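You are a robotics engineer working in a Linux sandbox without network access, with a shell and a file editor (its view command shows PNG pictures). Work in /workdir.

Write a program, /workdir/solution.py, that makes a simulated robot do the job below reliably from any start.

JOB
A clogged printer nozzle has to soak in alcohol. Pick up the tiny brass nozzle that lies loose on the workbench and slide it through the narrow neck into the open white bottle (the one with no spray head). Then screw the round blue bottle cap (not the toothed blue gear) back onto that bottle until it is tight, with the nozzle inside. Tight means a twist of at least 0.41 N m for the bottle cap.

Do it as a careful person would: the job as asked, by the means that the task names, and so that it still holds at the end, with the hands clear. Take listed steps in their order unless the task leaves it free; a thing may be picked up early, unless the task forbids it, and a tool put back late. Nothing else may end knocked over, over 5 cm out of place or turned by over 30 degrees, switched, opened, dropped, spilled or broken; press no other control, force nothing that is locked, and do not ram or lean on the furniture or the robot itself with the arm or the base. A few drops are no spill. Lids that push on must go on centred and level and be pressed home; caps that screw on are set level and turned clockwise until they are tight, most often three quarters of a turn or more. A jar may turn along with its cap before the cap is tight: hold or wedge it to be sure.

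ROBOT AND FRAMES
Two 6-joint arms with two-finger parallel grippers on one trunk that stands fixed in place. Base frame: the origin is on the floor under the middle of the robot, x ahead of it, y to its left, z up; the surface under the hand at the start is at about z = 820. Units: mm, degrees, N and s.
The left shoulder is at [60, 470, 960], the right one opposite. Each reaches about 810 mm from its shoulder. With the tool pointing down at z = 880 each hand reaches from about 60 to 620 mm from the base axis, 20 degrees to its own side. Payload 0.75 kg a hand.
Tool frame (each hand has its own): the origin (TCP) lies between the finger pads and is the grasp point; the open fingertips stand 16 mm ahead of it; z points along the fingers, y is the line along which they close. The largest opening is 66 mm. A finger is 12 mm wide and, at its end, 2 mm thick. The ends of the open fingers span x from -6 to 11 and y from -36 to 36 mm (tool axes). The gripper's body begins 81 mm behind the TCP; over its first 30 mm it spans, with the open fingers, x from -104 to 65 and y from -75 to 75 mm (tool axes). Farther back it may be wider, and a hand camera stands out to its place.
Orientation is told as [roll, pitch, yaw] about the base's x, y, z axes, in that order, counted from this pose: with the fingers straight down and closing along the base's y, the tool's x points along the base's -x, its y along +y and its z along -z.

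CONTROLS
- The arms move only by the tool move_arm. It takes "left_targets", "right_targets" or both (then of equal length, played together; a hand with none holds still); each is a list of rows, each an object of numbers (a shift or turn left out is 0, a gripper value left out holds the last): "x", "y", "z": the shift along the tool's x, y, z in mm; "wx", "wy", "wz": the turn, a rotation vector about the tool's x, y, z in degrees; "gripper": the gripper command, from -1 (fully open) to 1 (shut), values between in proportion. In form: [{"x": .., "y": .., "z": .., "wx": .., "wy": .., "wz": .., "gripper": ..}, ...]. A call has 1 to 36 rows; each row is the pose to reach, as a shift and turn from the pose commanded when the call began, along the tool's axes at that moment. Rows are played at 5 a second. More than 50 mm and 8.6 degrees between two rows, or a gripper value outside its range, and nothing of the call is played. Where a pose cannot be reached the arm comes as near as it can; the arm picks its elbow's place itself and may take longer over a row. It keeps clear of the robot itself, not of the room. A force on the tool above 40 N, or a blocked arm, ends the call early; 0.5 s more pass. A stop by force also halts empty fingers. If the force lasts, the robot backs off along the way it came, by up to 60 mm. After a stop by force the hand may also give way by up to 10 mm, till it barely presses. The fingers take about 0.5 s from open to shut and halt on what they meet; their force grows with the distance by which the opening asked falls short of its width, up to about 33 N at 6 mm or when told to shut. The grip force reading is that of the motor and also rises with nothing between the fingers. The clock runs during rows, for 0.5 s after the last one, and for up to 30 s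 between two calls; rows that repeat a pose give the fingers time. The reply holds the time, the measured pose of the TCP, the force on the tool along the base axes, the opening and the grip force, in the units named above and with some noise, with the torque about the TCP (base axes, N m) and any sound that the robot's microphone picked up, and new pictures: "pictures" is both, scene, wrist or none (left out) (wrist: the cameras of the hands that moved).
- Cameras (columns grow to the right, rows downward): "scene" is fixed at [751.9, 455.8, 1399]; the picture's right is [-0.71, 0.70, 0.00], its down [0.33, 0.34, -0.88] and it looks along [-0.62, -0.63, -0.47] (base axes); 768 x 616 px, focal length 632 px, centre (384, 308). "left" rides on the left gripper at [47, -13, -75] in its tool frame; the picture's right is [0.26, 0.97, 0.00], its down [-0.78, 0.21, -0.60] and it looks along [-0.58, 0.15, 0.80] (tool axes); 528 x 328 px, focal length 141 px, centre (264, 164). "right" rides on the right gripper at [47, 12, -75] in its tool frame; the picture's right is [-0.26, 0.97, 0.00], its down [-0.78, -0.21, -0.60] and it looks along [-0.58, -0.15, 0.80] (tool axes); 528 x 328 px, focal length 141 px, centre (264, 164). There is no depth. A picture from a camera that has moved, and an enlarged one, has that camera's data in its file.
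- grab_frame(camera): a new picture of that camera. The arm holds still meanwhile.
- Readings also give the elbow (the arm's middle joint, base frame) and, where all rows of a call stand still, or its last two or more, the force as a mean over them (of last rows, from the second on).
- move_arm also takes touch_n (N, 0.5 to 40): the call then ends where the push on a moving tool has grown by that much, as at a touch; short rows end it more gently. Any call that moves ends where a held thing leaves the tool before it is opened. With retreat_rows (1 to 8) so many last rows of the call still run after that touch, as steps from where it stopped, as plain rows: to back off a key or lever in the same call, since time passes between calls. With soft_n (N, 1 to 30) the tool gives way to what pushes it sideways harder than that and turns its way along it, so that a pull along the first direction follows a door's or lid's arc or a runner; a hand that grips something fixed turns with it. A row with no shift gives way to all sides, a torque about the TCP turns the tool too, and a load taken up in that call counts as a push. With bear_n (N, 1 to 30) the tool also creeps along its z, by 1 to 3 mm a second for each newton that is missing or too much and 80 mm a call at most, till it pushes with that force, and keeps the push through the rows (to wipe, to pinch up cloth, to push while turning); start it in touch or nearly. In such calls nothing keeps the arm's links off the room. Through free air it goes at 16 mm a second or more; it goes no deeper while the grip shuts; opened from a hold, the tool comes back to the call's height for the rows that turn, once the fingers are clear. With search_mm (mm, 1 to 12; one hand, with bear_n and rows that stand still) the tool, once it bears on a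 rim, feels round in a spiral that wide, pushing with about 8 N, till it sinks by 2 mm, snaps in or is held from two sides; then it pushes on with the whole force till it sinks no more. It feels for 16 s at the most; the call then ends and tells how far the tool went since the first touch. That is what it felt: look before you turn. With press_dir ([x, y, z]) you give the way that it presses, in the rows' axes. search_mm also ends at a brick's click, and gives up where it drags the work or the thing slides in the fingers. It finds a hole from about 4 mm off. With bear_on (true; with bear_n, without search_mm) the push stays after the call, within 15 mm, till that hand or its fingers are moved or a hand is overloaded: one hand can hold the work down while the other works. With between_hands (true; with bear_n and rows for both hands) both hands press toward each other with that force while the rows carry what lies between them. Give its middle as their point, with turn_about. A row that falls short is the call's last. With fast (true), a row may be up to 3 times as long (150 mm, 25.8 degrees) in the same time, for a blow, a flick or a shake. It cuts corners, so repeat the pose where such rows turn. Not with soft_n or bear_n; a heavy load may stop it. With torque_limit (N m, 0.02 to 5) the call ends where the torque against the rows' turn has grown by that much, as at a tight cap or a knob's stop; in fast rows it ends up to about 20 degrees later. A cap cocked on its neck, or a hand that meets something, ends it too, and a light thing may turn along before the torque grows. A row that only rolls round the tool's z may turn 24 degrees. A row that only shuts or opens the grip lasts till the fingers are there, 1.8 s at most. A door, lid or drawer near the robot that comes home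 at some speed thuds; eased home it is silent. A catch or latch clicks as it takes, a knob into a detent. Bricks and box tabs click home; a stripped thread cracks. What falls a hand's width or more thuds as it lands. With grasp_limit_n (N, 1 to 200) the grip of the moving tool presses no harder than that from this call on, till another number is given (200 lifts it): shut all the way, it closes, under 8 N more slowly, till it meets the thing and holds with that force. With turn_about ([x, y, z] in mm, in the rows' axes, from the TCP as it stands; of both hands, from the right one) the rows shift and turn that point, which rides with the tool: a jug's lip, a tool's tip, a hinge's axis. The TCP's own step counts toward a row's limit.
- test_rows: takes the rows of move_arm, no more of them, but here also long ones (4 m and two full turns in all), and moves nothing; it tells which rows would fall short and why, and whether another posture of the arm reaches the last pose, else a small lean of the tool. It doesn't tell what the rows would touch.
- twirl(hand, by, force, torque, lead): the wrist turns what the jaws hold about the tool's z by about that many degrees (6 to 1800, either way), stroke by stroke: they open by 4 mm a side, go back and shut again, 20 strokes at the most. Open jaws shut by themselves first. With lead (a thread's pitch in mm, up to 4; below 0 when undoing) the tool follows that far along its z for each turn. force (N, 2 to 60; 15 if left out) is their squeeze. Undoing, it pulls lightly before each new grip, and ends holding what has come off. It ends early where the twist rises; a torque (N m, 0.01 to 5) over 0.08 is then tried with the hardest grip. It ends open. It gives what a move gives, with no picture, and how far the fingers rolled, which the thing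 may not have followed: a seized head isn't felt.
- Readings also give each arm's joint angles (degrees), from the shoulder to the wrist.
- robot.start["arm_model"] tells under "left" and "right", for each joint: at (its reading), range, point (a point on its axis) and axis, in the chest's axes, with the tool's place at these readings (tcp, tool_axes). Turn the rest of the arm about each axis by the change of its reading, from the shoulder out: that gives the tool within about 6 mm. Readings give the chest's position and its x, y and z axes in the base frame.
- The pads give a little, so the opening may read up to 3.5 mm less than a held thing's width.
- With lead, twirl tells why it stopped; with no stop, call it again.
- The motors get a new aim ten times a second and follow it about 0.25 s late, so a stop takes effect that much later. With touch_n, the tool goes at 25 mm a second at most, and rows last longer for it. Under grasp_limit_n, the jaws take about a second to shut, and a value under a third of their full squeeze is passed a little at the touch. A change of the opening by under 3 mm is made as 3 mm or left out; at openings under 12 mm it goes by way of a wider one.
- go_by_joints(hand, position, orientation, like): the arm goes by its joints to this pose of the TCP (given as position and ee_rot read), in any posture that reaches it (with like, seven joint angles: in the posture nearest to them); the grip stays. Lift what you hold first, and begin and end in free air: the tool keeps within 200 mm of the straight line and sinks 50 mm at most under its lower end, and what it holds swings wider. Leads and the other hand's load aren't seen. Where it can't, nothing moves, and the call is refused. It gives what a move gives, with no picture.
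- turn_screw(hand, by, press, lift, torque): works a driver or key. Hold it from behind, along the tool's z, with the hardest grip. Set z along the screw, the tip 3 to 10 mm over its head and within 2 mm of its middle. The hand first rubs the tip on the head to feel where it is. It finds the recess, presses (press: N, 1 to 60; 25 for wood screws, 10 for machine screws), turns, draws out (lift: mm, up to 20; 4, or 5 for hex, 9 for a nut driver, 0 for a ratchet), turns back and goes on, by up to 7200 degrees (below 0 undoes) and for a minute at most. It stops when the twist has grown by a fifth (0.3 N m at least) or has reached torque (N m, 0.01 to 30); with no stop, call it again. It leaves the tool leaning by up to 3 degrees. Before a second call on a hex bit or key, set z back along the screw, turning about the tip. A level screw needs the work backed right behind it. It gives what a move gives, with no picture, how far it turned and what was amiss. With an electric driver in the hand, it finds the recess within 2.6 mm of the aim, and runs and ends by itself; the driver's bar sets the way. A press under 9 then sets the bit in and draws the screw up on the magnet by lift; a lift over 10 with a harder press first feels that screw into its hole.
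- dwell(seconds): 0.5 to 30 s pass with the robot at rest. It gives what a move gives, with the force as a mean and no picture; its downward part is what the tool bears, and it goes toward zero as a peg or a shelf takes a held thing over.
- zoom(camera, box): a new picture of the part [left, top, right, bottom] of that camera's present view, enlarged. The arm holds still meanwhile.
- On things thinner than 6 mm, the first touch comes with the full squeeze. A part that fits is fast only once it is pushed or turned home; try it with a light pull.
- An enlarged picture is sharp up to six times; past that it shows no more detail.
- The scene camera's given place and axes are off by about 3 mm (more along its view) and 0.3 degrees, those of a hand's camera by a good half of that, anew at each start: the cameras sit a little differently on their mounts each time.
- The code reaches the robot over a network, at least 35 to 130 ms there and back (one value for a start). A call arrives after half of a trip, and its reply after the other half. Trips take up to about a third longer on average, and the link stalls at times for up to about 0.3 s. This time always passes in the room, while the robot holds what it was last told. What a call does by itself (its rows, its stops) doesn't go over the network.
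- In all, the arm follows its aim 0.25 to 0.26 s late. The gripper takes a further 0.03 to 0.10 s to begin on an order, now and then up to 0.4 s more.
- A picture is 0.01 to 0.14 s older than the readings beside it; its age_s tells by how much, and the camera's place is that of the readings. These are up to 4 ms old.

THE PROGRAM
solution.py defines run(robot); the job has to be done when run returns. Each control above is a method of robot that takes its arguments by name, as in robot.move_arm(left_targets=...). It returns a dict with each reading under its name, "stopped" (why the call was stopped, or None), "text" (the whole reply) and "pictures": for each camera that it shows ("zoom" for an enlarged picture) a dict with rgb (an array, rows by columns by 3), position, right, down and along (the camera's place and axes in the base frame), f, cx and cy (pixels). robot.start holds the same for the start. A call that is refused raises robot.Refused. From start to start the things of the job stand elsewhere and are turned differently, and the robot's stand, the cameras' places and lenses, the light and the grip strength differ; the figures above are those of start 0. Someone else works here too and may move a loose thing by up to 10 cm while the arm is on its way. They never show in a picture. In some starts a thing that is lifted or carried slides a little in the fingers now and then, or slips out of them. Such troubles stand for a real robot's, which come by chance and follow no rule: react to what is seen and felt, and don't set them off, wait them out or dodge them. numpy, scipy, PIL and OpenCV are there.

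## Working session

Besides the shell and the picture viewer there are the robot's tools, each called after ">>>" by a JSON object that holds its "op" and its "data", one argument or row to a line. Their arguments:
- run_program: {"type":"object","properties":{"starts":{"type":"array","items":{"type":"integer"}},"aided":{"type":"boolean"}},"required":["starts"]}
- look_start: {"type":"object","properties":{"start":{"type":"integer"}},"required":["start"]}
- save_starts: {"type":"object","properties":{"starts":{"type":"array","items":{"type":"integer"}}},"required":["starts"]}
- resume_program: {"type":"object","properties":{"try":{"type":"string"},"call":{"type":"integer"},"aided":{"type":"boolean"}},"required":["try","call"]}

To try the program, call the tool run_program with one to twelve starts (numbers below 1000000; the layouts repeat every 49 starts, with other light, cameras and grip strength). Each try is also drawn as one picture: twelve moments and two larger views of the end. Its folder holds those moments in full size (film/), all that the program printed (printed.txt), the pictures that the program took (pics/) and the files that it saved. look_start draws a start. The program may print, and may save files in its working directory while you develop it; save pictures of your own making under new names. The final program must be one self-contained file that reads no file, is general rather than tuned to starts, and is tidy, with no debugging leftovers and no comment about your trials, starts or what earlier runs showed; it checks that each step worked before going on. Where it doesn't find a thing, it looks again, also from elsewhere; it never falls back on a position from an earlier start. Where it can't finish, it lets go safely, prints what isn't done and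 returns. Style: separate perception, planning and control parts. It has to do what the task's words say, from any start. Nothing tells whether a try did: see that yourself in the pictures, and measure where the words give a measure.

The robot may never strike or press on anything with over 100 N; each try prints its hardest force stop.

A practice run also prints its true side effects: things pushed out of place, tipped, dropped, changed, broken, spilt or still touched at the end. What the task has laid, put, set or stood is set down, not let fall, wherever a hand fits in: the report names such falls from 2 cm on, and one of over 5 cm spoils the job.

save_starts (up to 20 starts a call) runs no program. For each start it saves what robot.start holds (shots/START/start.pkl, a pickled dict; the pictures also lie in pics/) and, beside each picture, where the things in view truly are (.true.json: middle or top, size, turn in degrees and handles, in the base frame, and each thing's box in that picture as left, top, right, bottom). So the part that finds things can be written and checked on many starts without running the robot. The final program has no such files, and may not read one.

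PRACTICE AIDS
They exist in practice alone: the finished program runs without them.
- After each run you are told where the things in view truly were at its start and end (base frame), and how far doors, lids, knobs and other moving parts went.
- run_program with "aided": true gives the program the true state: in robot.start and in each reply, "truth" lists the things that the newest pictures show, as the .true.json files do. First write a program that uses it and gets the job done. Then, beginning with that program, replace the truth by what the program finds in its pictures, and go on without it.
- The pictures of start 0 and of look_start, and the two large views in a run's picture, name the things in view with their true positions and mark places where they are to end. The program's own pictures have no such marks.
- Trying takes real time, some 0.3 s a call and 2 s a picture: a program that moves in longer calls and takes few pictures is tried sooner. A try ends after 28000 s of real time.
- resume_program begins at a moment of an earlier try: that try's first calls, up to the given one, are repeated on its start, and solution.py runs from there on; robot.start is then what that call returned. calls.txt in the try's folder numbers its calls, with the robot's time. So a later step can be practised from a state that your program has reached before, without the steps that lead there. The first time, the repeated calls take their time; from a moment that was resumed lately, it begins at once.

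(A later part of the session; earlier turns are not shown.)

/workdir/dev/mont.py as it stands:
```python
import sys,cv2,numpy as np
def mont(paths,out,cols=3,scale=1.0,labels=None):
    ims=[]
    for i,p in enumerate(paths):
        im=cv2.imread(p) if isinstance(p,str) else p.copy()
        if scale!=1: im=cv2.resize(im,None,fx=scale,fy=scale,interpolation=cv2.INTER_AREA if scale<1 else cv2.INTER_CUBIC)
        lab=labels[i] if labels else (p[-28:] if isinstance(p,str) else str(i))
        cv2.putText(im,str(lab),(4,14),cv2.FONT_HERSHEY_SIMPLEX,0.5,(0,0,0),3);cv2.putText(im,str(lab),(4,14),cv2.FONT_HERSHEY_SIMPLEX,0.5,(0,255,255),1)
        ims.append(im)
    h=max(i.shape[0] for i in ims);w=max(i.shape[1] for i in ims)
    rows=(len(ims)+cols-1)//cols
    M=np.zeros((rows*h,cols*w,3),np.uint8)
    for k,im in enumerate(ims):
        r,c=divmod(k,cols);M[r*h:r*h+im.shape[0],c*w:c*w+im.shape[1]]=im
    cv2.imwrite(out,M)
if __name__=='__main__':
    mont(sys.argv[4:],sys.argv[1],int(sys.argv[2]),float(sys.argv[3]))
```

View /workdir/dev/m1.png

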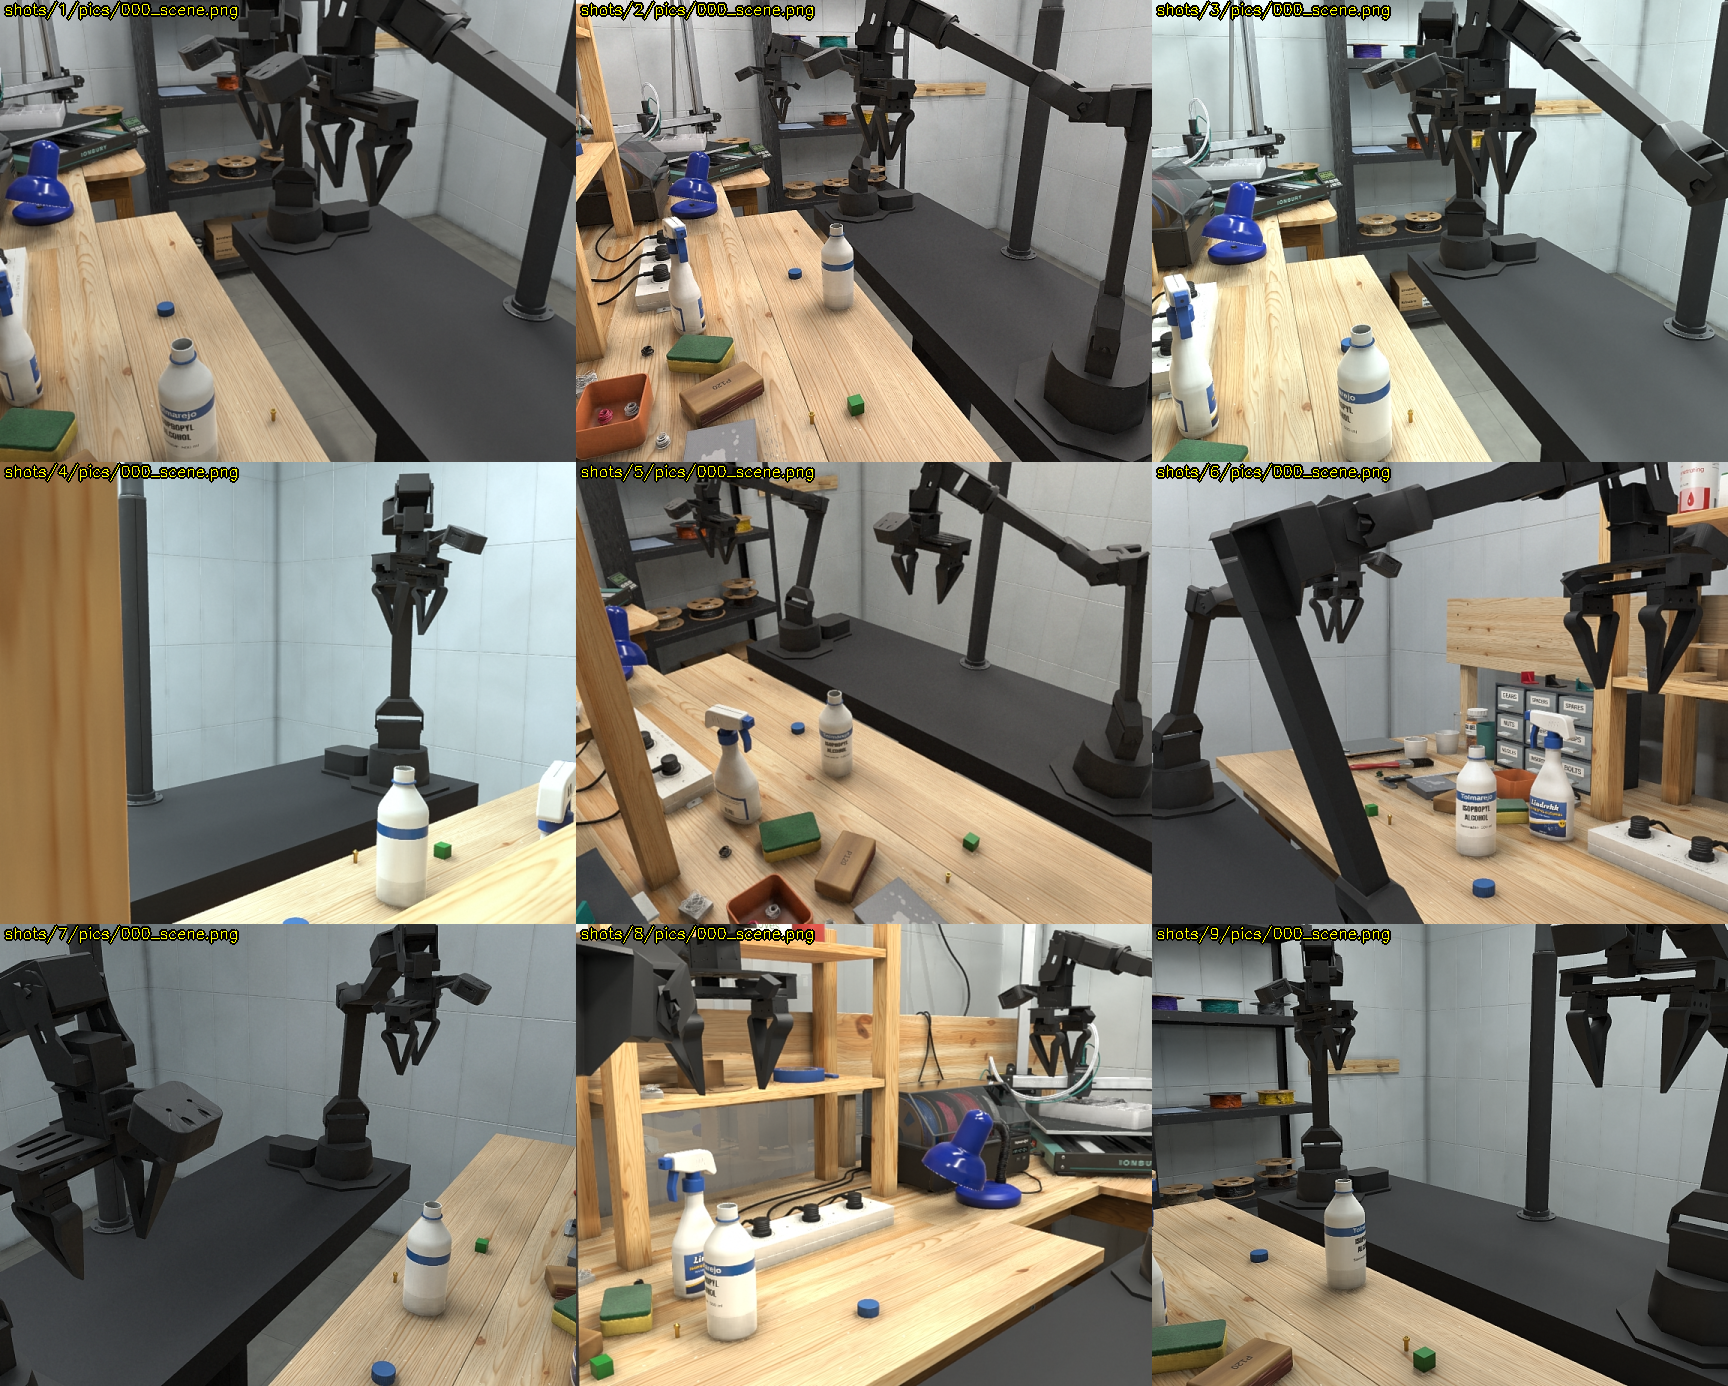

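View /workdir/dev/m2.png

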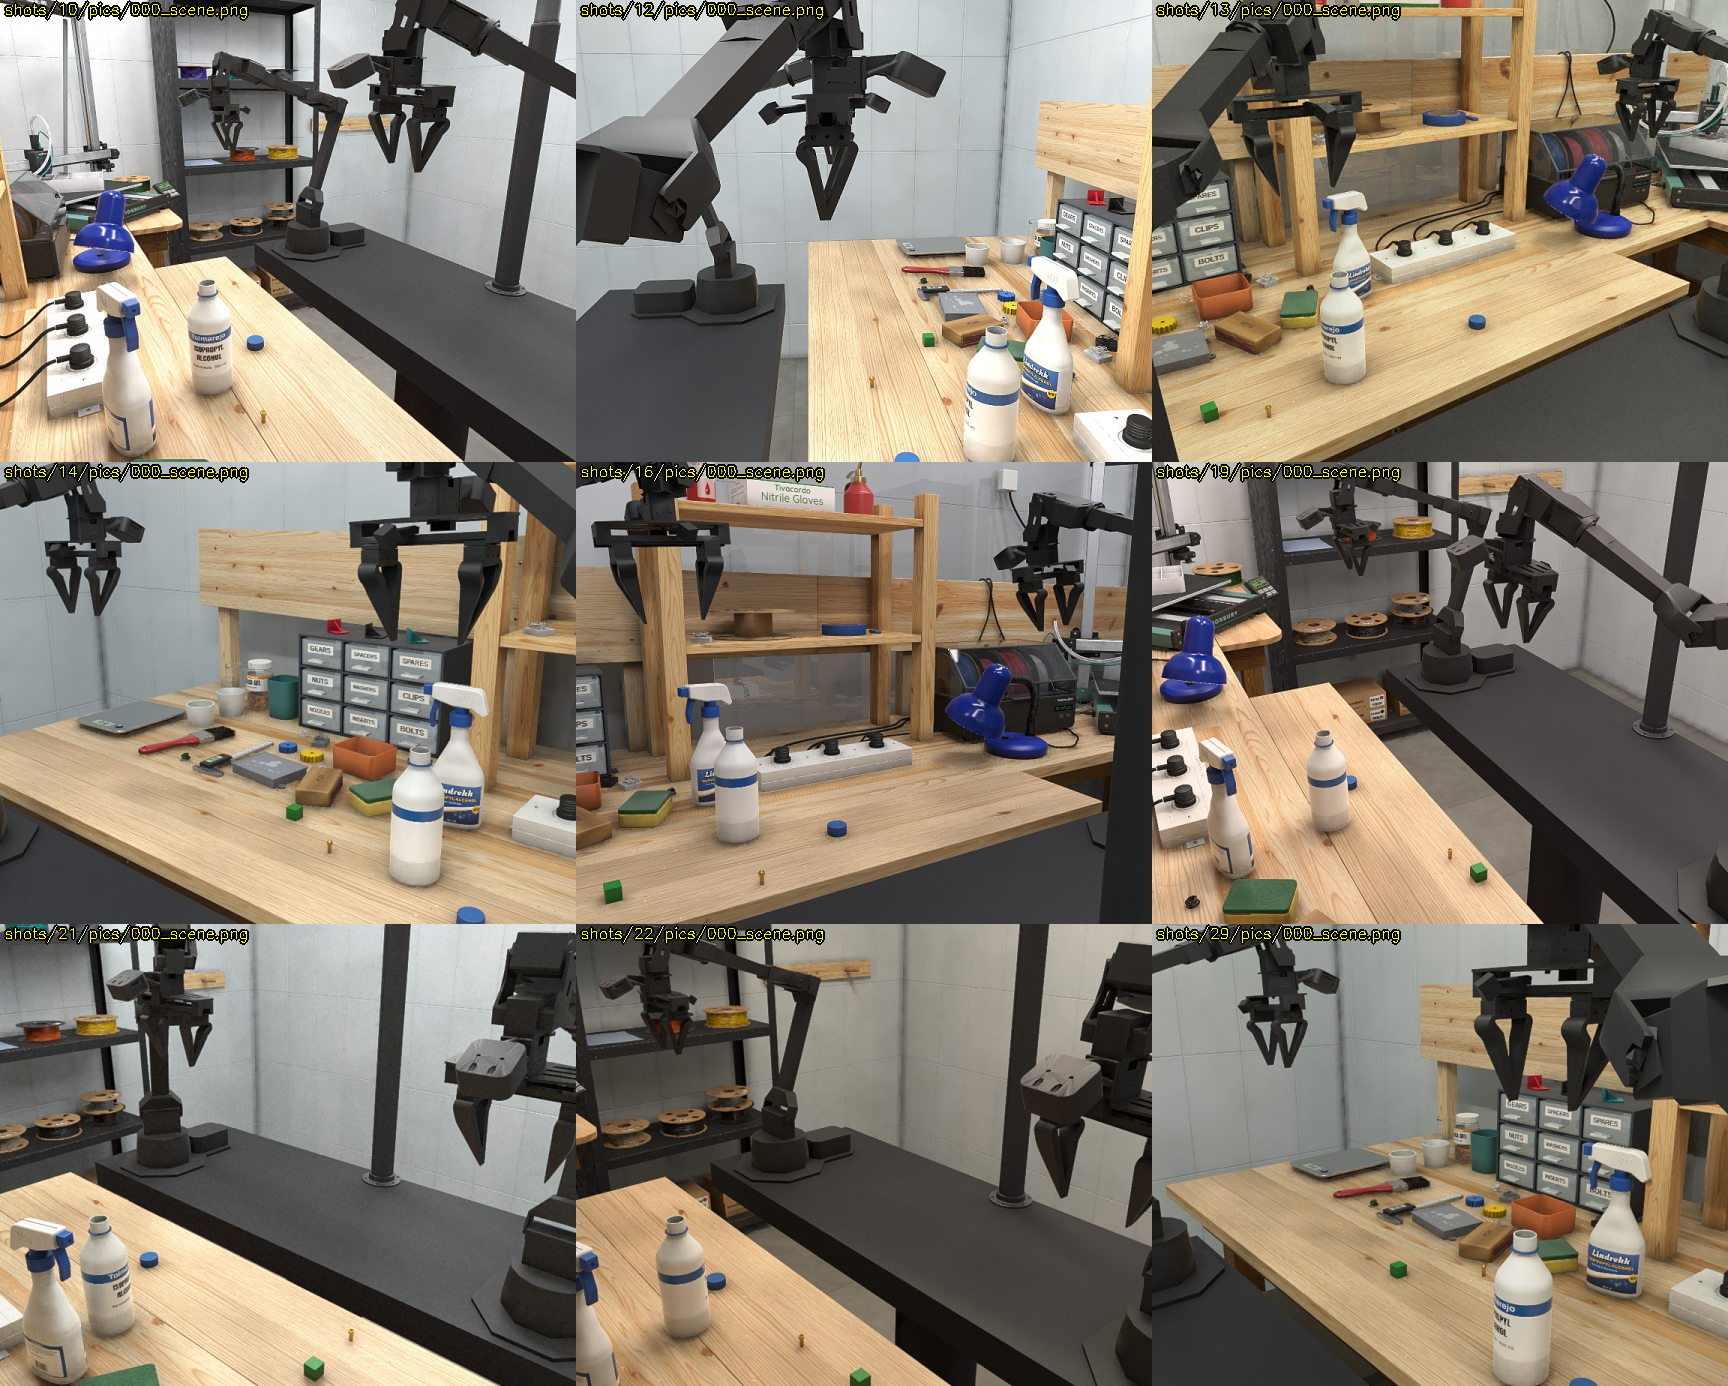

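```bash
cd /workdir; cat > solution.py <<'E'
import numpy as np, os, sys, time
from scipy.spatial.transform import Rotation as Rot
def proj(p, X):
    d = np.asarray(X, float) - p['position']
    z = d @ p['along']
    return np.array([p['cx'] + p['f'] * (d @ p['right']) / z, p['cy'] + p['f'] * (d @ p['down']) / z])
def run(robot):
    print(os.getcwd(), os.listdir('.'), sys.path, os.path.exists('/workdir/dev'))
    print([m for m in dir(robot) if not m.startswith('_')])
    s = robot.start
    print(s.keys())
    print(s['truth'])
    tr = s['truth']
    if isinstance(tr, dict): tr = tr.get('things', tr)
    T = {t['name']: t for t in tr}
    p = s['pictures']['scene']
    def z(X, half):
        u = proj(p, X)
        box = [int(u[0]-half), int(u[1]-half), int(u[0]+half), int(u[1]+half)]
        r = robot.zoom(camera='scene', box=box)
        q = r['pictures']['zoom']
        print(box, {k: (v if k != 'rgb' else v.shape) for k, v in q.items()})
        print(r['text'])
        print(r.keys())
    b = np.array(T['alcohol bottle']['centre'])
    z(b, 90)
    z(b + [0, 0, 65], 40)
    z(T['brass nozzle']['centre'], 30)
    z(T['bottle cap']['centre'], 30)
    r = robot.zoom(camera='left', box=[176, 100, 352, 210])
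    print({k: (v if k != 'rgb' else v.shape) for k, v in r['pictures']['zoom'].items()})
    r = robot.zoom(camera='left', box=[0, 0, 528, 328])
    print({k: (v if k != 'rgb' else v.shape) for k, v in r['pictures']['zoom'].items()})
    r = robot.zoom(camera='left', box=[164, 64, 364, 264])
    print({k: (v if k != 'rgb' else v.shape) for k, v in r['pictures']['zoom'].items()})
    r = robot.move_arm(left_targets=[{'z': 20}, {'z': 40}, {'z': 60}], pictures='wrist')
    print(r['text'])
    r = robot.dwell(seconds=1)
    print(r['text'])
    r = robot.test_rows(left_targets=[{'x': -300, 'y': -200}])
    print(r)
E
```

```text
(no output)
```

>>> {"op": "run_program", "data": {
  "starts": [6],
  "aided": true
}}

```text
start 6: the program ran to its end; ended at 3 s after 10 calls; force stops 0; side effects: none; picture: runs/003_start6/film.png
truly, at the start (base frame, mm): brass nozzle middle [384.0, 169.0, 830.0], turned 12.0 degrees; alcohol bottle middle [444.0, -29.0, 909.0], turned -34.0 degrees; lamp head middle [544.0, -660.0, 977.0], turned to -0.0 degrees (shut 0.0, open 60.0); test cube middle [380.0, 241.0, 830.0], turned -90.0 degrees; spray bottle trigger middle [593.0, 0.0, 1000.0], turned to -0.0 degrees (shut 0.0, open 20.0); bottle cap middle [360.0, -170.0, 828.0], turned -90.0 degrees
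truly, at the end (base frame, mm): brass nozzle middle [384.0, 169.0, 830.0], turned 12.0 degrees; alcohol bottle middle [444.0, -29.0, 909.0], turned -34.0 degrees; test cube middle [380.0, 241.0, 830.0], turned -90.0 degrees; lamp head middle [544.0, -660.0, 977.0], turned to -0.0 degrees (shut 0.0, open 60.0); spray bottle trigger middle [593.0, 0.0, 1000.0], turned to -0.0 degrees (shut 0.0, open 20.0); sanding block middle [560.0, 195.0, 835.0], turned 22.0 degrees; bottle cap middle [360.0, -170.0, 828.0], turned -90.0 degrees; sponge middle [585.0, 85.0, 836.0]; alcohol spray bottle middle [600.0, -30.0, 932.0], turned -76.0 degrees
truly, parts that move: lamp head turns from 0 (shut) to 60 (open) degrees: -0 at the start, -0 to -0 on the way, -0 at the end; spray bottle trigger turns from 0 (shut) to 20 (open) degrees: -0 at the start, -0 to -0 on the way, -0 at the end
 [8.8, -17.1, 9.3]
left_mean force: [9.42, -16.81, 10.41]
left_moment: [0.3, 0.18, -0.01]
left_width: 66.0
left_grip_force: 0.1
left_joint angles: [59.7, 11.6, 0.0, 63.8, 0.1, 106.3, 59.5]
left_elbow: [119.9, 367.0, 1242.0]
right_position: [300.3, -469.8, 1158.3]
right_ee_rot: [0.1, 0.4, 0.2]
right_wrist_force: [1.4, -0.5, 0.8]
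right_mean force: [0.79, 0.21, 0.87]
right_moment: [-0.07, -0.01, -0.02]
right_width: 66.0
right_grip_force: 0.1
right_joint angles: [0.0, -19.3, 0.0, 90.8, 0.2, 109.0, -0.2]
right_elbow: [17.0, -470.1, 1263.0]
chest position: [0.0, -0.1, 960.1]
chest axes: [[1.0, 0.0, 0.0], [0.0, 1.0, 0.0], [0.0, 0.0, 1.0]]
{'stopped': None, 'text': 'left hand would fall short: row 1 (row 1: joint 5 at its end (1 is at the shoulder); short by 272.0 mm and 0.0 degrees; no clear posture reaches the last pose from here)', 'left hand would fall short': 'row 1 (row 1: joint 5 at its end (1 is at the shoulder); short by 272.0 mm and 0.0 degrees; no clear posture reaches the last pose from here)', 'truth': [{'name': 'brass nozzle', 'centre': [384.0, 169.0, 830.0], 'size': [9.0, 8.0, 21.0], 'yaw': 12.0, 'tilt': 0, 'foot_top_z': [820.0, 841.0]}, {'name': 'alcohol bottle', 'centre': [444.0, -29.0, 909.0], 'size': [66.0, 66.0, 178.0], 'yaw': -34.0, 'tilt': 0, 'foot_top_z': [820.0, 998.0]}, {'name': 'test cube', 'centre': [380.0, 241.0, 830.0], 'size': [20.0, 20.0, 20.0], 'yaw': -90.0, 'tilt': 0, 'foot_top_z': [820.0, 840.0]}, {'name': 'lamp head', 'centre': [544.0, -660.0, 977.0], 'handles': [[538.0, -666.0, 997.0]], 'moves': 'turns', 'axis': [0.97, 0.24, 0.0], 'pivot': [535.0, -709.0, 1010.0], 'now': -0.0, 'shut_open': [0.0, 60.0]}, {'name': 'spray bottle trigger', 'centre': [593.0, 0.0, 1000.0], 'handles': [[591.0, 6.0, 995.0]], 'moves': 'turns', 'axis': [-0.97, -0.24, 0.0], 'pivot': [594.0, -4.0, 1023.0], 'now': -0.0, 'shut_open': [0.0, 20.0]}, {'name': 'sanding block', 'centre': [560.0, 195.0, 835.0], 'size': [110.0, 62.0, 30.0], 'yaw': 22.0, 'tilt': 0, 'foot_top_z': [820.0, 850.0]}, {'name': 'bottle cap', 'centre': [360.0, -170.0, 828.0], 'size': [32.0, 32.0, 16.0], 'yaw': -90.0, 'tilt': 0, 'foot_top_z':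 [820.0, 836.0]}, {'name': 'sponge', 'centre': [585.0, 85.0, 836.0], 'corners': [[639.0, 90.0, 823.0], [559.0, 132.0, 823.0], [531.0, 80.0, 837.0], [611.0, 38.0, 849.0]], 'top_z': 852.0}, {'name': 'alcohol spray bottle', 'centre': [600.0, -30.0, 932.0], 'size': [99.0, 52.0, 225.0], 'yaw': -76.0, 'tilt': 0, 'foot_top_z': [820.0, 1045.0]}], 'pictures': {}}
```

```bash
cd /workdir; ls -R runs/003_start6; cut -c1-600 runs/003_start6/printed.txt | grep -v -E '^(right_|chest|left_(elbow|grip|width))' | head -120; cat runs/003_start6/calls.txt
```

```text
runs/003_start6:
calls.txt
film
film.png
pics
printed.txt
solution.py

runs/003_start6/film:
00_0s.png
01_0s.png
02_0s.png
03_0s.png
04_0s.png
05_0s.png
06_3s.png
07_3s.png
08_3s.png
09_3s.png
10_3s.png
11_3s.png

runs/003_start6/pics:
000_left.json
000_left.png
000_right.json
000_right.png
000_scene.json
000_scene.png
001_zoom.json
001_zoom.png
002_zoom.json
002_zoom.png
003_zoom.json
003_zoom.png
004_zoom.json
004_zoom.png
005_zoom.json
005_zoom.png
006_zoom.json
006_zoom.png
007_zoom.json
007_zoom.png
008_left.json
008_left.png
['Refused', 'start']
dict_keys(['stopped', 'text', 't', 'left_position', 'left_ee_rot', 'left_wrist_force', 'left_moment', 'left_width', 'left_grip_force', 'left_joint angles', 'left_elbow', 'right_position', 'right_ee_rot', 'right_wrist_force', 'right_moment', 'right_width', 'right_grip_force', 'right_joint angles', 'right_elbow', 'chest position', 'chest axes', 'truth', 'pictures', 'arm_model'])
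[{'name': 'brass nozzle', 'centre': [384.0, 169.0, 830.0], 'size': [9.0, 8.0, 21.0], 'yaw': 12.0, 'tilt': 0, 'foot_top_z': [820.0, 841.0]}, {'name': 'alcohol bottle', 'centre': [444.0, -29.0, 909.0], 'size': [66.0, 66.0, 178.0], 'yaw': -34.0, 'tilt': 0, 'foot_top_z': [820.0, 998.0]}, {'name': 'lamp head', 'centre': [544.0, -660.0, 977.0], 'handles': [[538.0, -666.0, 997.0]], 'moves': 'turns', 'axis': [0.97, 0.24, 0.0], 'pivot': [535.0, -709.0, 1010.0], 'now': -0.0, 'shut_open': [0.0, 60.0]}, {'name': 'test cube', 'centre': [380.0, 241.0, 830.0], 'size': [20.0, 20.0, 20.0], 'yaw': -90.0, 'tilt'
[341, 360, 521, 540] {'position': array([-148.1, -873.4, 1205.2]), 'right': array([ 0.8505, -0.5259,  0.    ]), 'down': array([-0.0597, -0.0965, -0.9935]), 'along': array([ 0.5225,  0.845 , -0.1135]), 'f': 2896.0, 'cx': 223.2, 'cy': -178.0, 'age_s': 0.123, 'rgb': (616, 768, 3)}
3.42 times; it has an f, cx and cy of its own
dict_keys(['stopped', 'text', '3.42 times; it has an f, cx and cy of its own', 'truth', 'pictures'])
[391, 359, 471, 439] {'position': array([-148.1, -873.4, 1205.2]), 'right': array([ 0.8505, -0.5259,  0.    ]), 'down': array([-0.0597, -0.0965, -0.9935]), 'along': array([ 0.5225,  0.845 , -0.1135]), 'f': 6515.9, 'cx': 22.1, 'cy': -392.7, 'age_s': 0.113, 'rgb': (616, 768, 3)}
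7.70 times; it has an f, cx and cy of its own
dict_keys(['stopped', 'text', '7.70 times; it has an f, cx and cy of its own', 'truth', 'pictures'])
[286, 447, 346, 507] {'position': array([-148.1, -873.4, 1205.2]), 'right': array([ 0.8505, -0.5259,  0.    ]), 'down': array([-0.0597, -0.0965, -0.9935]), 'along': array([ 0.5225,  0.845 , -0.1135]), 'f': 8687.9, 'cx': 1082.1, 'cy': -1427.1, 'age_s': 0.103, 'rgb': (616, 768, 3)}
10.27 times; it has an f, cx and cy of its own
dict_keys(['stopped', 'text', '10.27 times; it has an f, cx and cy of its own', 'truth', 'pictures'])
[412, 537, 472, 597] {'position': array([-148.1, -873.4, 1205.2]), 'right': array([ 0.8505, -0.5259,  0.    ]), 'down': array([-0.0597, -0.0965, -0.9935]), 'along': array([ 0.5225,  0.845 , -0.1135]), 'f': 8687.9, 'cx': -211.5, 'cy': -2351.1, 'age_s': 0.116, 'rgb': (616, 768, 3)}
10.27 times; it has an f, cx and cy of its own
dict_keys(['stopped', 'text', '10.27 times; it has an f, cx and cy of its own', 'truth', 'pictures'])
{'position': array([ 215.3,  111.2, 1259.7]), 'right': array([-0.2538,  0.9672,  0.0104]), 'down': array([0.7804, 0.1984, 0.5929]), 'along': array([ 0.5714,  0.1588, -0.8052]), 'f': 419.4, 'cx': 264.0, 'cy': 190.8, 'age_s': 0.12, 'rgb': (328, 528, 3)}
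{'position': array([ 215.3,  111.2, 1259.7]), 'right': array([-0.2538,  0.9672,  0.0105]), 'down': array([0.7804, 0.1984, 0.5929]), 'along': array([ 0.5714,  0.1588, -0.8052]), 'f': 140.6, 'cx': 264.0, 'cy': 164.0, 'age_s': 0.113, 'rgb': (328, 528, 3)}
{'position': array([ 215.3,  111.2, 1259.7]), 'right': array([-0.2538,  0.9672,  0.0105]), 'down': array([0.7804, 0.1984, 0.5929]), 'along': array([ 0.5714,  0.1588, -0.8052]), 'f': 230.7, 'cx': 264.0, 'cy': 164.0, 'age_s': 0.116, 'rgb': (328, 528, 3)}
t: 1.8
left_position: [263.5, 121.7, 1117.9]
left_ee_rot: [1.5, 0.9, -0.1]
left_wrist_force: [10.2, -16.2, 9.9]
left_moment: [0.22, 0.2, 0.01]
left_joint angles: [59.7, 11.8, 0.0, 63.5, 0.1, 106.5, 59.5]
left joints allow a turn about the tool's z of: [230.0, -110.0]
t: 3.3
left_position: [263.4, 122.0, 1117.6]
left_ee_rot: [1.5, 0.9, -0.1]
left_wrist_force: [8.8, -17.1, 9.3]
left_mean force: [9.42, -16.81, 10.41]
left_moment: [0.3, 0.18, -0.01]
left_joint angles: [59.7, 11.6, 0.0, 63.8, 0.1, 106.3, 59.5]
{'stopped': None, 'text': 'left hand would fall short: row 1 (row 1: joint 5 at its end (1 is at the shoulder); short by 272.0 mm and 0.0 degrees; no clear posture reaches the last pose from here)', 'left hand would fall short': 'row 1 (row 1: joint 5 at its end (1 is at the shoulder); short by 272.0 mm and 0.0 degrees; no clear posture reaches the last pose from here)', 'truth': [{'name': 'brass nozzle', 'centre': [384.0, 169.0, 830.0], 'size': [9.0, 8.0, 21.0], 'yaw': 12.0, 'tilt': 0, 'foot_top_z': [820.0, 841.0]}, {'name': 'alcohol bottle', 'centre': [444.0, -29.0, 909.0], 'size': [66.0, 66
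1 0.1 s zoom
2 0.2 s zoom
3 0.3 s zoom
4 0.3 s zoom
5 0.4 s zoom
6 0.5 s zoom
7 0.6 s zoom
8 1.8 s move_arm
9 3.3 s dwell
10 3.4 s test_rows
```

```bash
cd /workdir; R=runs/003_start6/pics; python3 dev/mont.py dev/m1.png 2 1 $R/001_zoom.png $R/002_zoom.png $R/003_zoom.png $R/004_zoom.png
```

```text
(no output)
```

View /workdir/dev/m1.png

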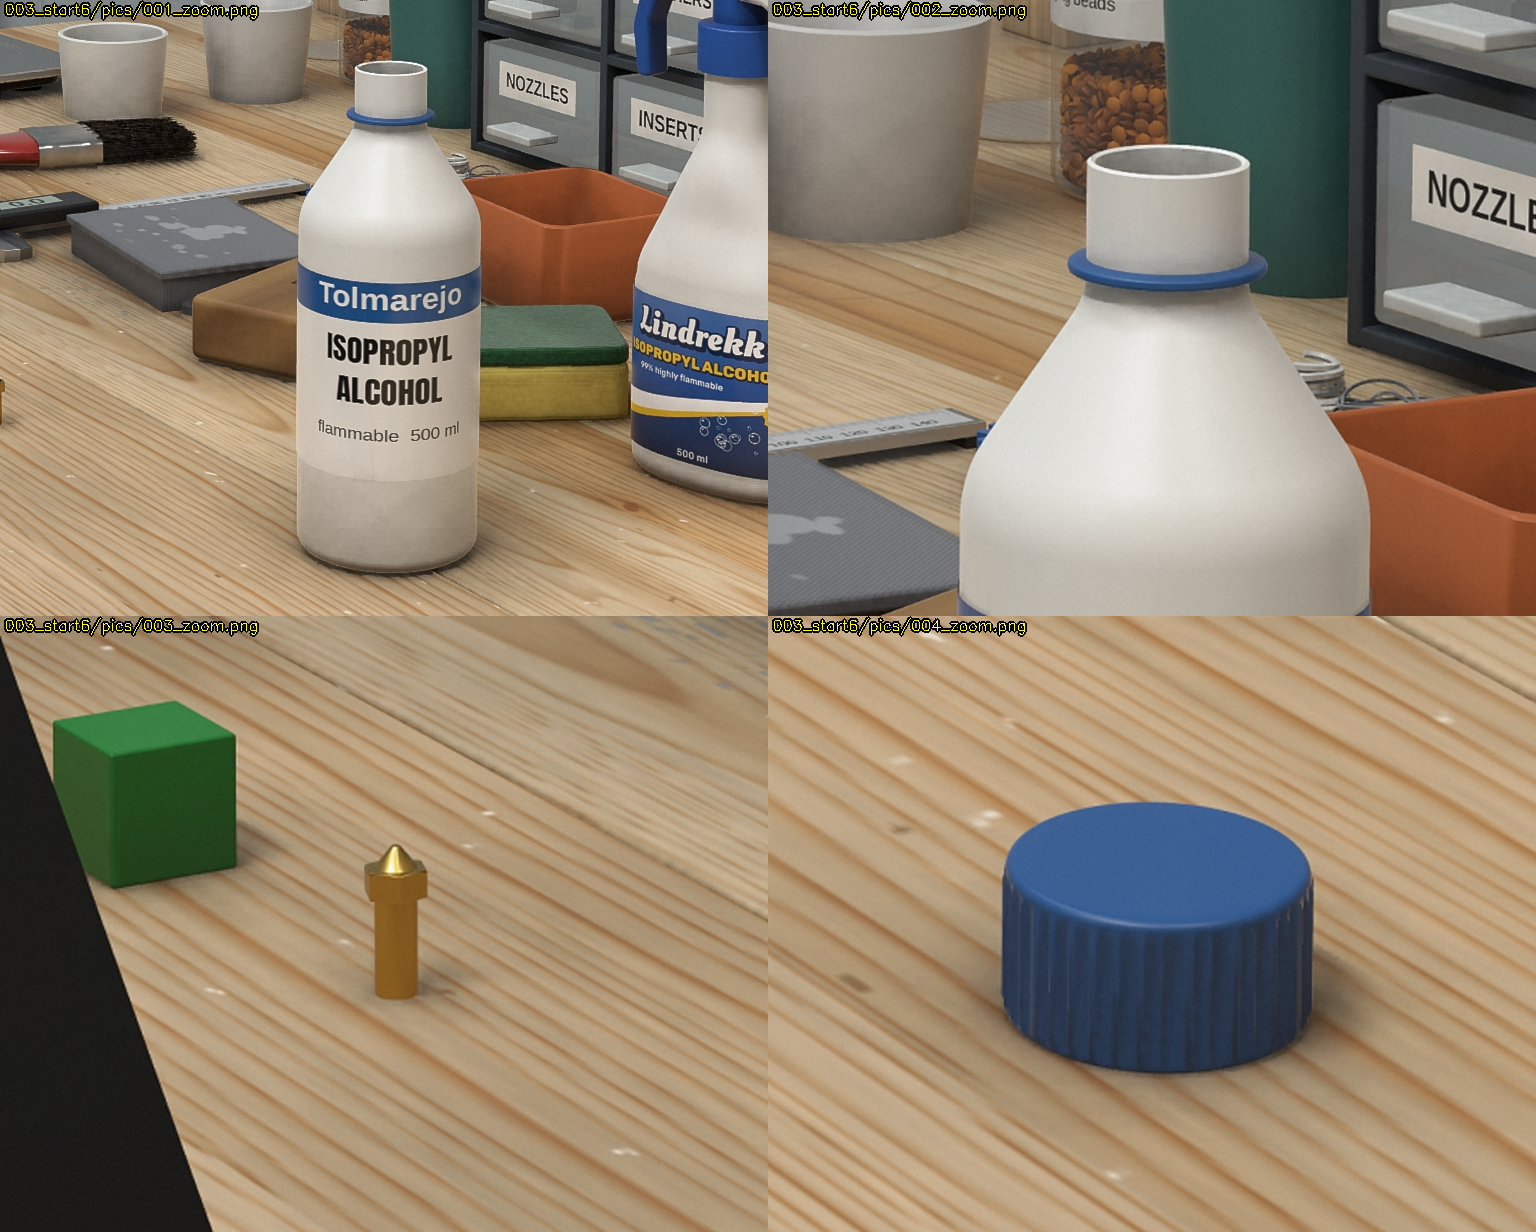

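```bash
cd /workdir; cat > dev/lib.py <<'E'
import numpy as np, pickle
from scipy.spatial.transform import Rotation as Rot
R0 = np.diag([-1., 1, -1])
def rot_of(rpy): return Rot.from_euler('xyz', rpy, degrees=True).as_matrix() @ R0
def rv(v): return Rot.from_rotvec(np.asarray(v, float), degrees=True).as_matrix()
def rvec(R): return Rot.from_matrix(R).as_rotvec(degrees=True)
def unit(v): v = np.asarray(v, float); return v / np.linalg.norm(v)
def proj(p, X):
    d = np.asarray(X, float) - p['position']
    z = d @ p['along']
    return np.stack([p['cx'] + p['f'] * (d @ p['right']) / z, p['cy'] + p['f'] * (d @ p['down']) / z], -1)
J = [0, 1, 3, 4, 5, 6]
class Kin:
    def __init__(s, start, side):
        m = start['arm_model'][side]
        c = np.array(start['chest position'])
        s.at = np.array(m['at'])[J]; s.rng = np.array(m['range'])[J]
        s.pt = np.array(m['point'])[J] + c
        s.ax = np.array([unit(a) for a in np.array(m['axis'])[J]])
        s.p0 = np.array(m['tcp']) + c
        s.R0 = Rot.from_matrix(np.array(m['tool_axes']).T).as_matrix()
    def fk(s, q, jac=False):
        R = np.eye(3); t = np.zeros(3); A = []; P = []
        for a, p, d in zip(s.ax, s.pt, np.asarray(q) - s.at):
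            A.append(R @ a); P.append(R @ p + t)
            Q = rv(a * d)
            t = t + R @ (p - Q @ p); R = R @ Q
        p = R @ s.p0 + t; R = R @ s.R0
        if not jac: return p, R
        A = np.array(A); P = np.array(P)
        return p, R, np.vstack([np.cross(A, p - P).T * np.pi / 180, A.T]), P
    def ik(s, p, R, q):
        q = np.array(q, float)
        for _ in range(60):
            p1, R1, Jm, _ = s.fk(q, True)
            e = np.r_[p - p1, rvec(R @ R1.T)]
            W = np.r_[1, 1, 1, 3, 3, 3]
            if np.abs(e).max() < 1e-3: return q, True
            A = Jm * W[:, None]
            dq = np.linalg.solve(A.T @ A + 0.01 * np.eye(6), A.T @ (e * W))
            dq *= min(1, 15 / np.abs(dq).max())
            q = np.clip(q + dq, s.rng[:, 0], s.rng[:, 1])
        return q, False
def pose(r, side): return np.array(r[side + '_position'], float), rot_of(r[side + '_ee_rot'])
def joints(r, side): return np.array(r[side + '_joint angles'], float)[J]
def frame(az, tilt, roll=0):
    """tool leaning by tilt toward azimuth az, camera on the near side for roll 0"""
    return rv([0, 0, az]) @ rv([0, -tilt, 0]) @ R0 @ rv([0, 0, roll])
class Arm:
    def __init__(s, robot, side, log):
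        s.robot = robot; s.side = side; s.log = log
        s.r = robot.start
        s.kin = Kin(robot.start, side)
        s.cp, s.cR = pose(s.r, side)
        s.g = -1
    @property
    def p(s): return pose(s.r, s.side)[0]
    @property
    def R(s): return pose(s.r, s.side)[1]
    @property
    def q(s): return joints(s.r, s.side)
    def cmd(s, p, R=None, g=None, step=30, astep=7, hold=0, **kw):
        R = s.cR if R is None else R
        d = s.cR.T @ (np.asarray(p, float) - s.cp); w = rvec(s.cR.T @ R)
        n = int(max(1, np.ceil(np.linalg.norm(d) / step), np.ceil(np.linalg.norm(w) / astep)))
        if n + hold > 36:
            s.cmd(s.cp + s.cR @ d / 2, s.cR @ rv(w / 2), g, step, astep, 0, **kw)
            return s.cmd(p, R, g, step, astep, hold, **kw)
        if g is not None: s.g = g
        rows = [dict(zip(['x', 'y', 'z', 'wx', 'wy', 'wz'], map(float, np.r_[d, w] * min(k, n) / n)), gripper=float(s.g)) for k in range(1, n + 1 + hold)]
        s.r = s.robot.move_arm(**{s.side + '_targets': rows}, **kw)
        s.cp, s.cR = np.array(p, float), R
        s.log.append(dict(side=s.side, cp=s.cp.copy(), cR=s.cR.copy(), r={k: v for k, v in s.r.items() if k != 'pictures'}))
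        if s.r['stopped']: print('STOPPED', s.r['stopped'])
        return s.r
    def go(s, p, R, n=4, tol=0.7, **kw):
        p = np.asarray(p, float)
        s.cmd(p, R, **kw)
        for _ in range(n):
            e = p - s.p; w = rvec(R @ s.R.T)
            if np.linalg.norm(e) < tol and np.linalg.norm(w) < 0.5: break
            s.cmd(s.cp + e, rv(w) @ s.cR)
        return s.r
    def show(s, tag=''):
        r = s.r; k = s.side
        print(tag, 't', r['t'], 'p', r[k + '_position'], 'rot', r[k + '_ee_rot'], 'lag', np.round(s.cp - s.p, 1), 'F', r[k + '_wrist_force'], 'M', r[k + '_moment'], 'w', r[k + '_width'], 'gf', r[k + '_grip_force'], r['stopped'] or '')
def truth(r): return {t['name']: t for t in r['truth']}
E
cat > solution.py <<'E'
import sys; sys.path.insert(0, '/workdir/dev')
from lib import *
def run(robot):
    log = []
    rng = np.random.default_rng(0)
    for side, P, R in (('left', [380, 200, 900], frame(-40, 10)), ('right', [340, -150, 1010], frame(48, 0))):
        a = Arm(robot, side, log)
        a.cmd(P, R); a.show('at')
        qc, ok = a.kin.ik(a.cp, a.cR, a.q)
        for j in range(6):
            for d in [.3, .3, .3, .3, .5, .5, .5, .5, -.3, -.3, -.3, -.3, -.5, -.5, -.5, -.5, -1, -1, .5, .5, .5, .5]:
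                qc[j] += d * (1 if j < 3 else 2)
                a.cmd(*a.kin.fk(qc))
    pickle.dump((log, {k: v for k, v in robot.start.items() if k != 'pictures'}), open('log.pkl', 'wb'))
E
```

```text
(no output)
```

>>> {"op": "run_program", "data": {
  "starts": [6,9]
}}

```text
start 6: the program ran to its end; ended at 209 s after 266 calls; force stops 0; side effects: none; picture: runs/004_start6/film.png
truly, at the start (base frame, mm): brass nozzle middle [384.0, 169.0, 830.0], turned 12.0 degrees; alcohol bottle middle [444.0, -29.0, 909.0], turned -34.0 degrees; lamp head middle [544.0, -660.0, 977.0], turned to -0.0 degrees (shut 0.0, open 60.0); test cube middle [380.0, 241.0, 830.0], turned -90.0 degrees; spray bottle trigger middle [593.0, 0.0, 1000.0], turned to -0.0 degrees (shut 0.0, open 20.0); bottle cap middle [360.0, -170.0, 828.0], turned -90.0 degrees
truly, at the end (base frame, mm): alcohol bottle middle [444.0, -29.0, 909.0], turned -34.0 degrees; test cube middle [380.0, 241.0, 830.0], turned -90.0 degrees; bottle cap middle [360.0, -170.0, 828.0], turned -90.0 degrees; sanding block middle [560.0, 195.0, 835.0], turned 22.0 degrees; printed panel middle [575.0, 325.0, 830.0], turned -97.0 degrees; sponge middle [585.0, 85.0, 836.0]; spray bottle trigger middle [593.0, 0.0, 1000.0], turned to -0.0 degrees (shut 0.0, open 20.0); alcohol spray bottle middle [600.0, -30.0, 932.0], turned -76.0 degrees; digital caliper middle [604.0, 424.0, 823.0], turned 0.0 degrees; scrap tub middle [705.0, 195.0, 845.0], turned -95.0 degrees; printed gear middle [690.0, 310.0, 827.0], turned -90.0 degrees; dryer plug middle [658.0, -195.0, 867.0], turned -90.0 degrees; printer plug middle [658.0, -310.0, 867.0], turned -90.0 degrees; printed gear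 middle [700.0, 380.0, 827.0], turned -83.0 degrees; failed print middle [760.0, 85.0, 830.0], turned -75.0 degrees; failed print middle [775.0, 350.0, 830.0], turned 19.0 degrees
truly, parts that move: lamp head turns from 0 (shut) to 60 (open) degrees: -0 at the start, -0 to -0 on the way, -0 at the end; spray bottle trigger turns from 0 (shut) to 20 (open) degrees: -0 at the start, -0 to -0 on the way, -0 at the end; caliper slider slides from 0 (shut) to 130 (open) mm: -0 at the start, -0 to -0 on the way, -0 at the end
at t 2.8 p [380.6, 197.8, 906.4] rot [-0.3, -10.7, -39.9] lag [-0.6  2.2 -6.4] F [1.9, -1.3, 5.2] M [0.24, 0.2, -0.01] w 66.0 gf 0.2 
at t 107.5 p [339.4, -154.5, 1008.7] rot [-0.4, 0.7, 47.4] lag [0.6 4.5 1.3] F [-8.9, -12.1, -3.8] M [-0.37, 0.12, 0.0] w 66.0 gf 0.1

start 9: the program ran to its end; ended at 229 s after 266 calls; force stops 0; side effects: none; picture: runs/004_start9/film.png
truly, at the start (base frame, mm): brass nozzle middle [371.0, 217.0, 830.0], turned -161.0 degrees; alcohol bottle middle [304.0, -16.0, 909.0], turned -143.0 degrees; bottle cap middle [360.0, -220.0, 828.0], turned -90.0 degrees; spray bottle trigger middle [593.0, -50.0, 1000.0], turned to -0.0 degrees (shut 0.0, open 20.0); test cube middle [380.0, 262.0, 830.0], turned -90.0 degrees; filament curl middle [530.0, 460.0, 827.0], turned 150.0 degrees; caliper slider middle [539.0, 381.0, 830.0], slid to -0.0 (shut 0.0, open 130.0); alcohol spray bottle middle [600.0, -80.0, 932.0], turned -76.0 degrees
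truly, at the end (base frame, mm): brass nozzle middle [371.0, 217.0, 830.0], turned -161.0 degrees; alcohol bottle middle [304.0, -16.0, 909.0], turned -143.0 degrees; test cube middle [380.0, 262.0, 830.0], turned -90.0 degrees; bottle cap middle [360.0, -220.0, 828.0], turned -90.0 degrees; sanding block middle [560.0, 145.0, 835.0], turned 22.0 degrees; printed panel middle [575.0, 275.0, 830.0], turned -97.0 degrees; caliper slider middle [539.0, 381.0, 830.0], slid to -0.0 (shut 0.0, open 130.0); sponge middle [585.0, 35.0, 836.0]; spray bottle trigger middle [593.0, -50.0, 1000.0], turned to -0.0 degrees (shut 0.0, open 20.0); digital caliper middle [604.0, 373.0, 823.0], turned 0.0 degrees; alcohol spray bottle middle [600.0, -80.0, 932.0], turned -76.0 degrees; printed gear middle [690.0, 260.0, 827.0], turned -90.0 degrees; scrap tub middle [705.0, 145.0, 845.0], turned -95.0 degrees; printed gear middle [700.0, 330.0, 827.0], turned -83.0 degrees; printer plug middle [658.0, -360.0, 867.0], turned -90.0 degrees; paint brush middle [600.0, 530.0, 828.0], turned -14.0 degrees
truly, parts that move: spray bottle trigger turns from 0 (shut) to 20 (open) degrees: -0 at the start, -0 to -0 on the way, -0 at the end; caliper slider slides from 0 (shut) to 130 (open) mm: -0 at the start, -0 to -0 on the way, -0 at the end
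at t 3.4 p [378.2, 204.8, 900.6] rot [0.3, -9.3, -39.8] lag [ 1.8 -4.8 -0.6] F [-10.2, 9.0, -0.3] M [0.23, 0.37, 0.07] w 66.0 gf 0.0 
at t 117.2 p [337.9, -149.4, 1016.3] rot [0.2, -0.5, 47.8] lag [ 2.1 -0.6 -6.3] F [1.0, 2.8, 6.0] M [-0.21, 0.28, -0.02] w 66.0 gf 0.1
```

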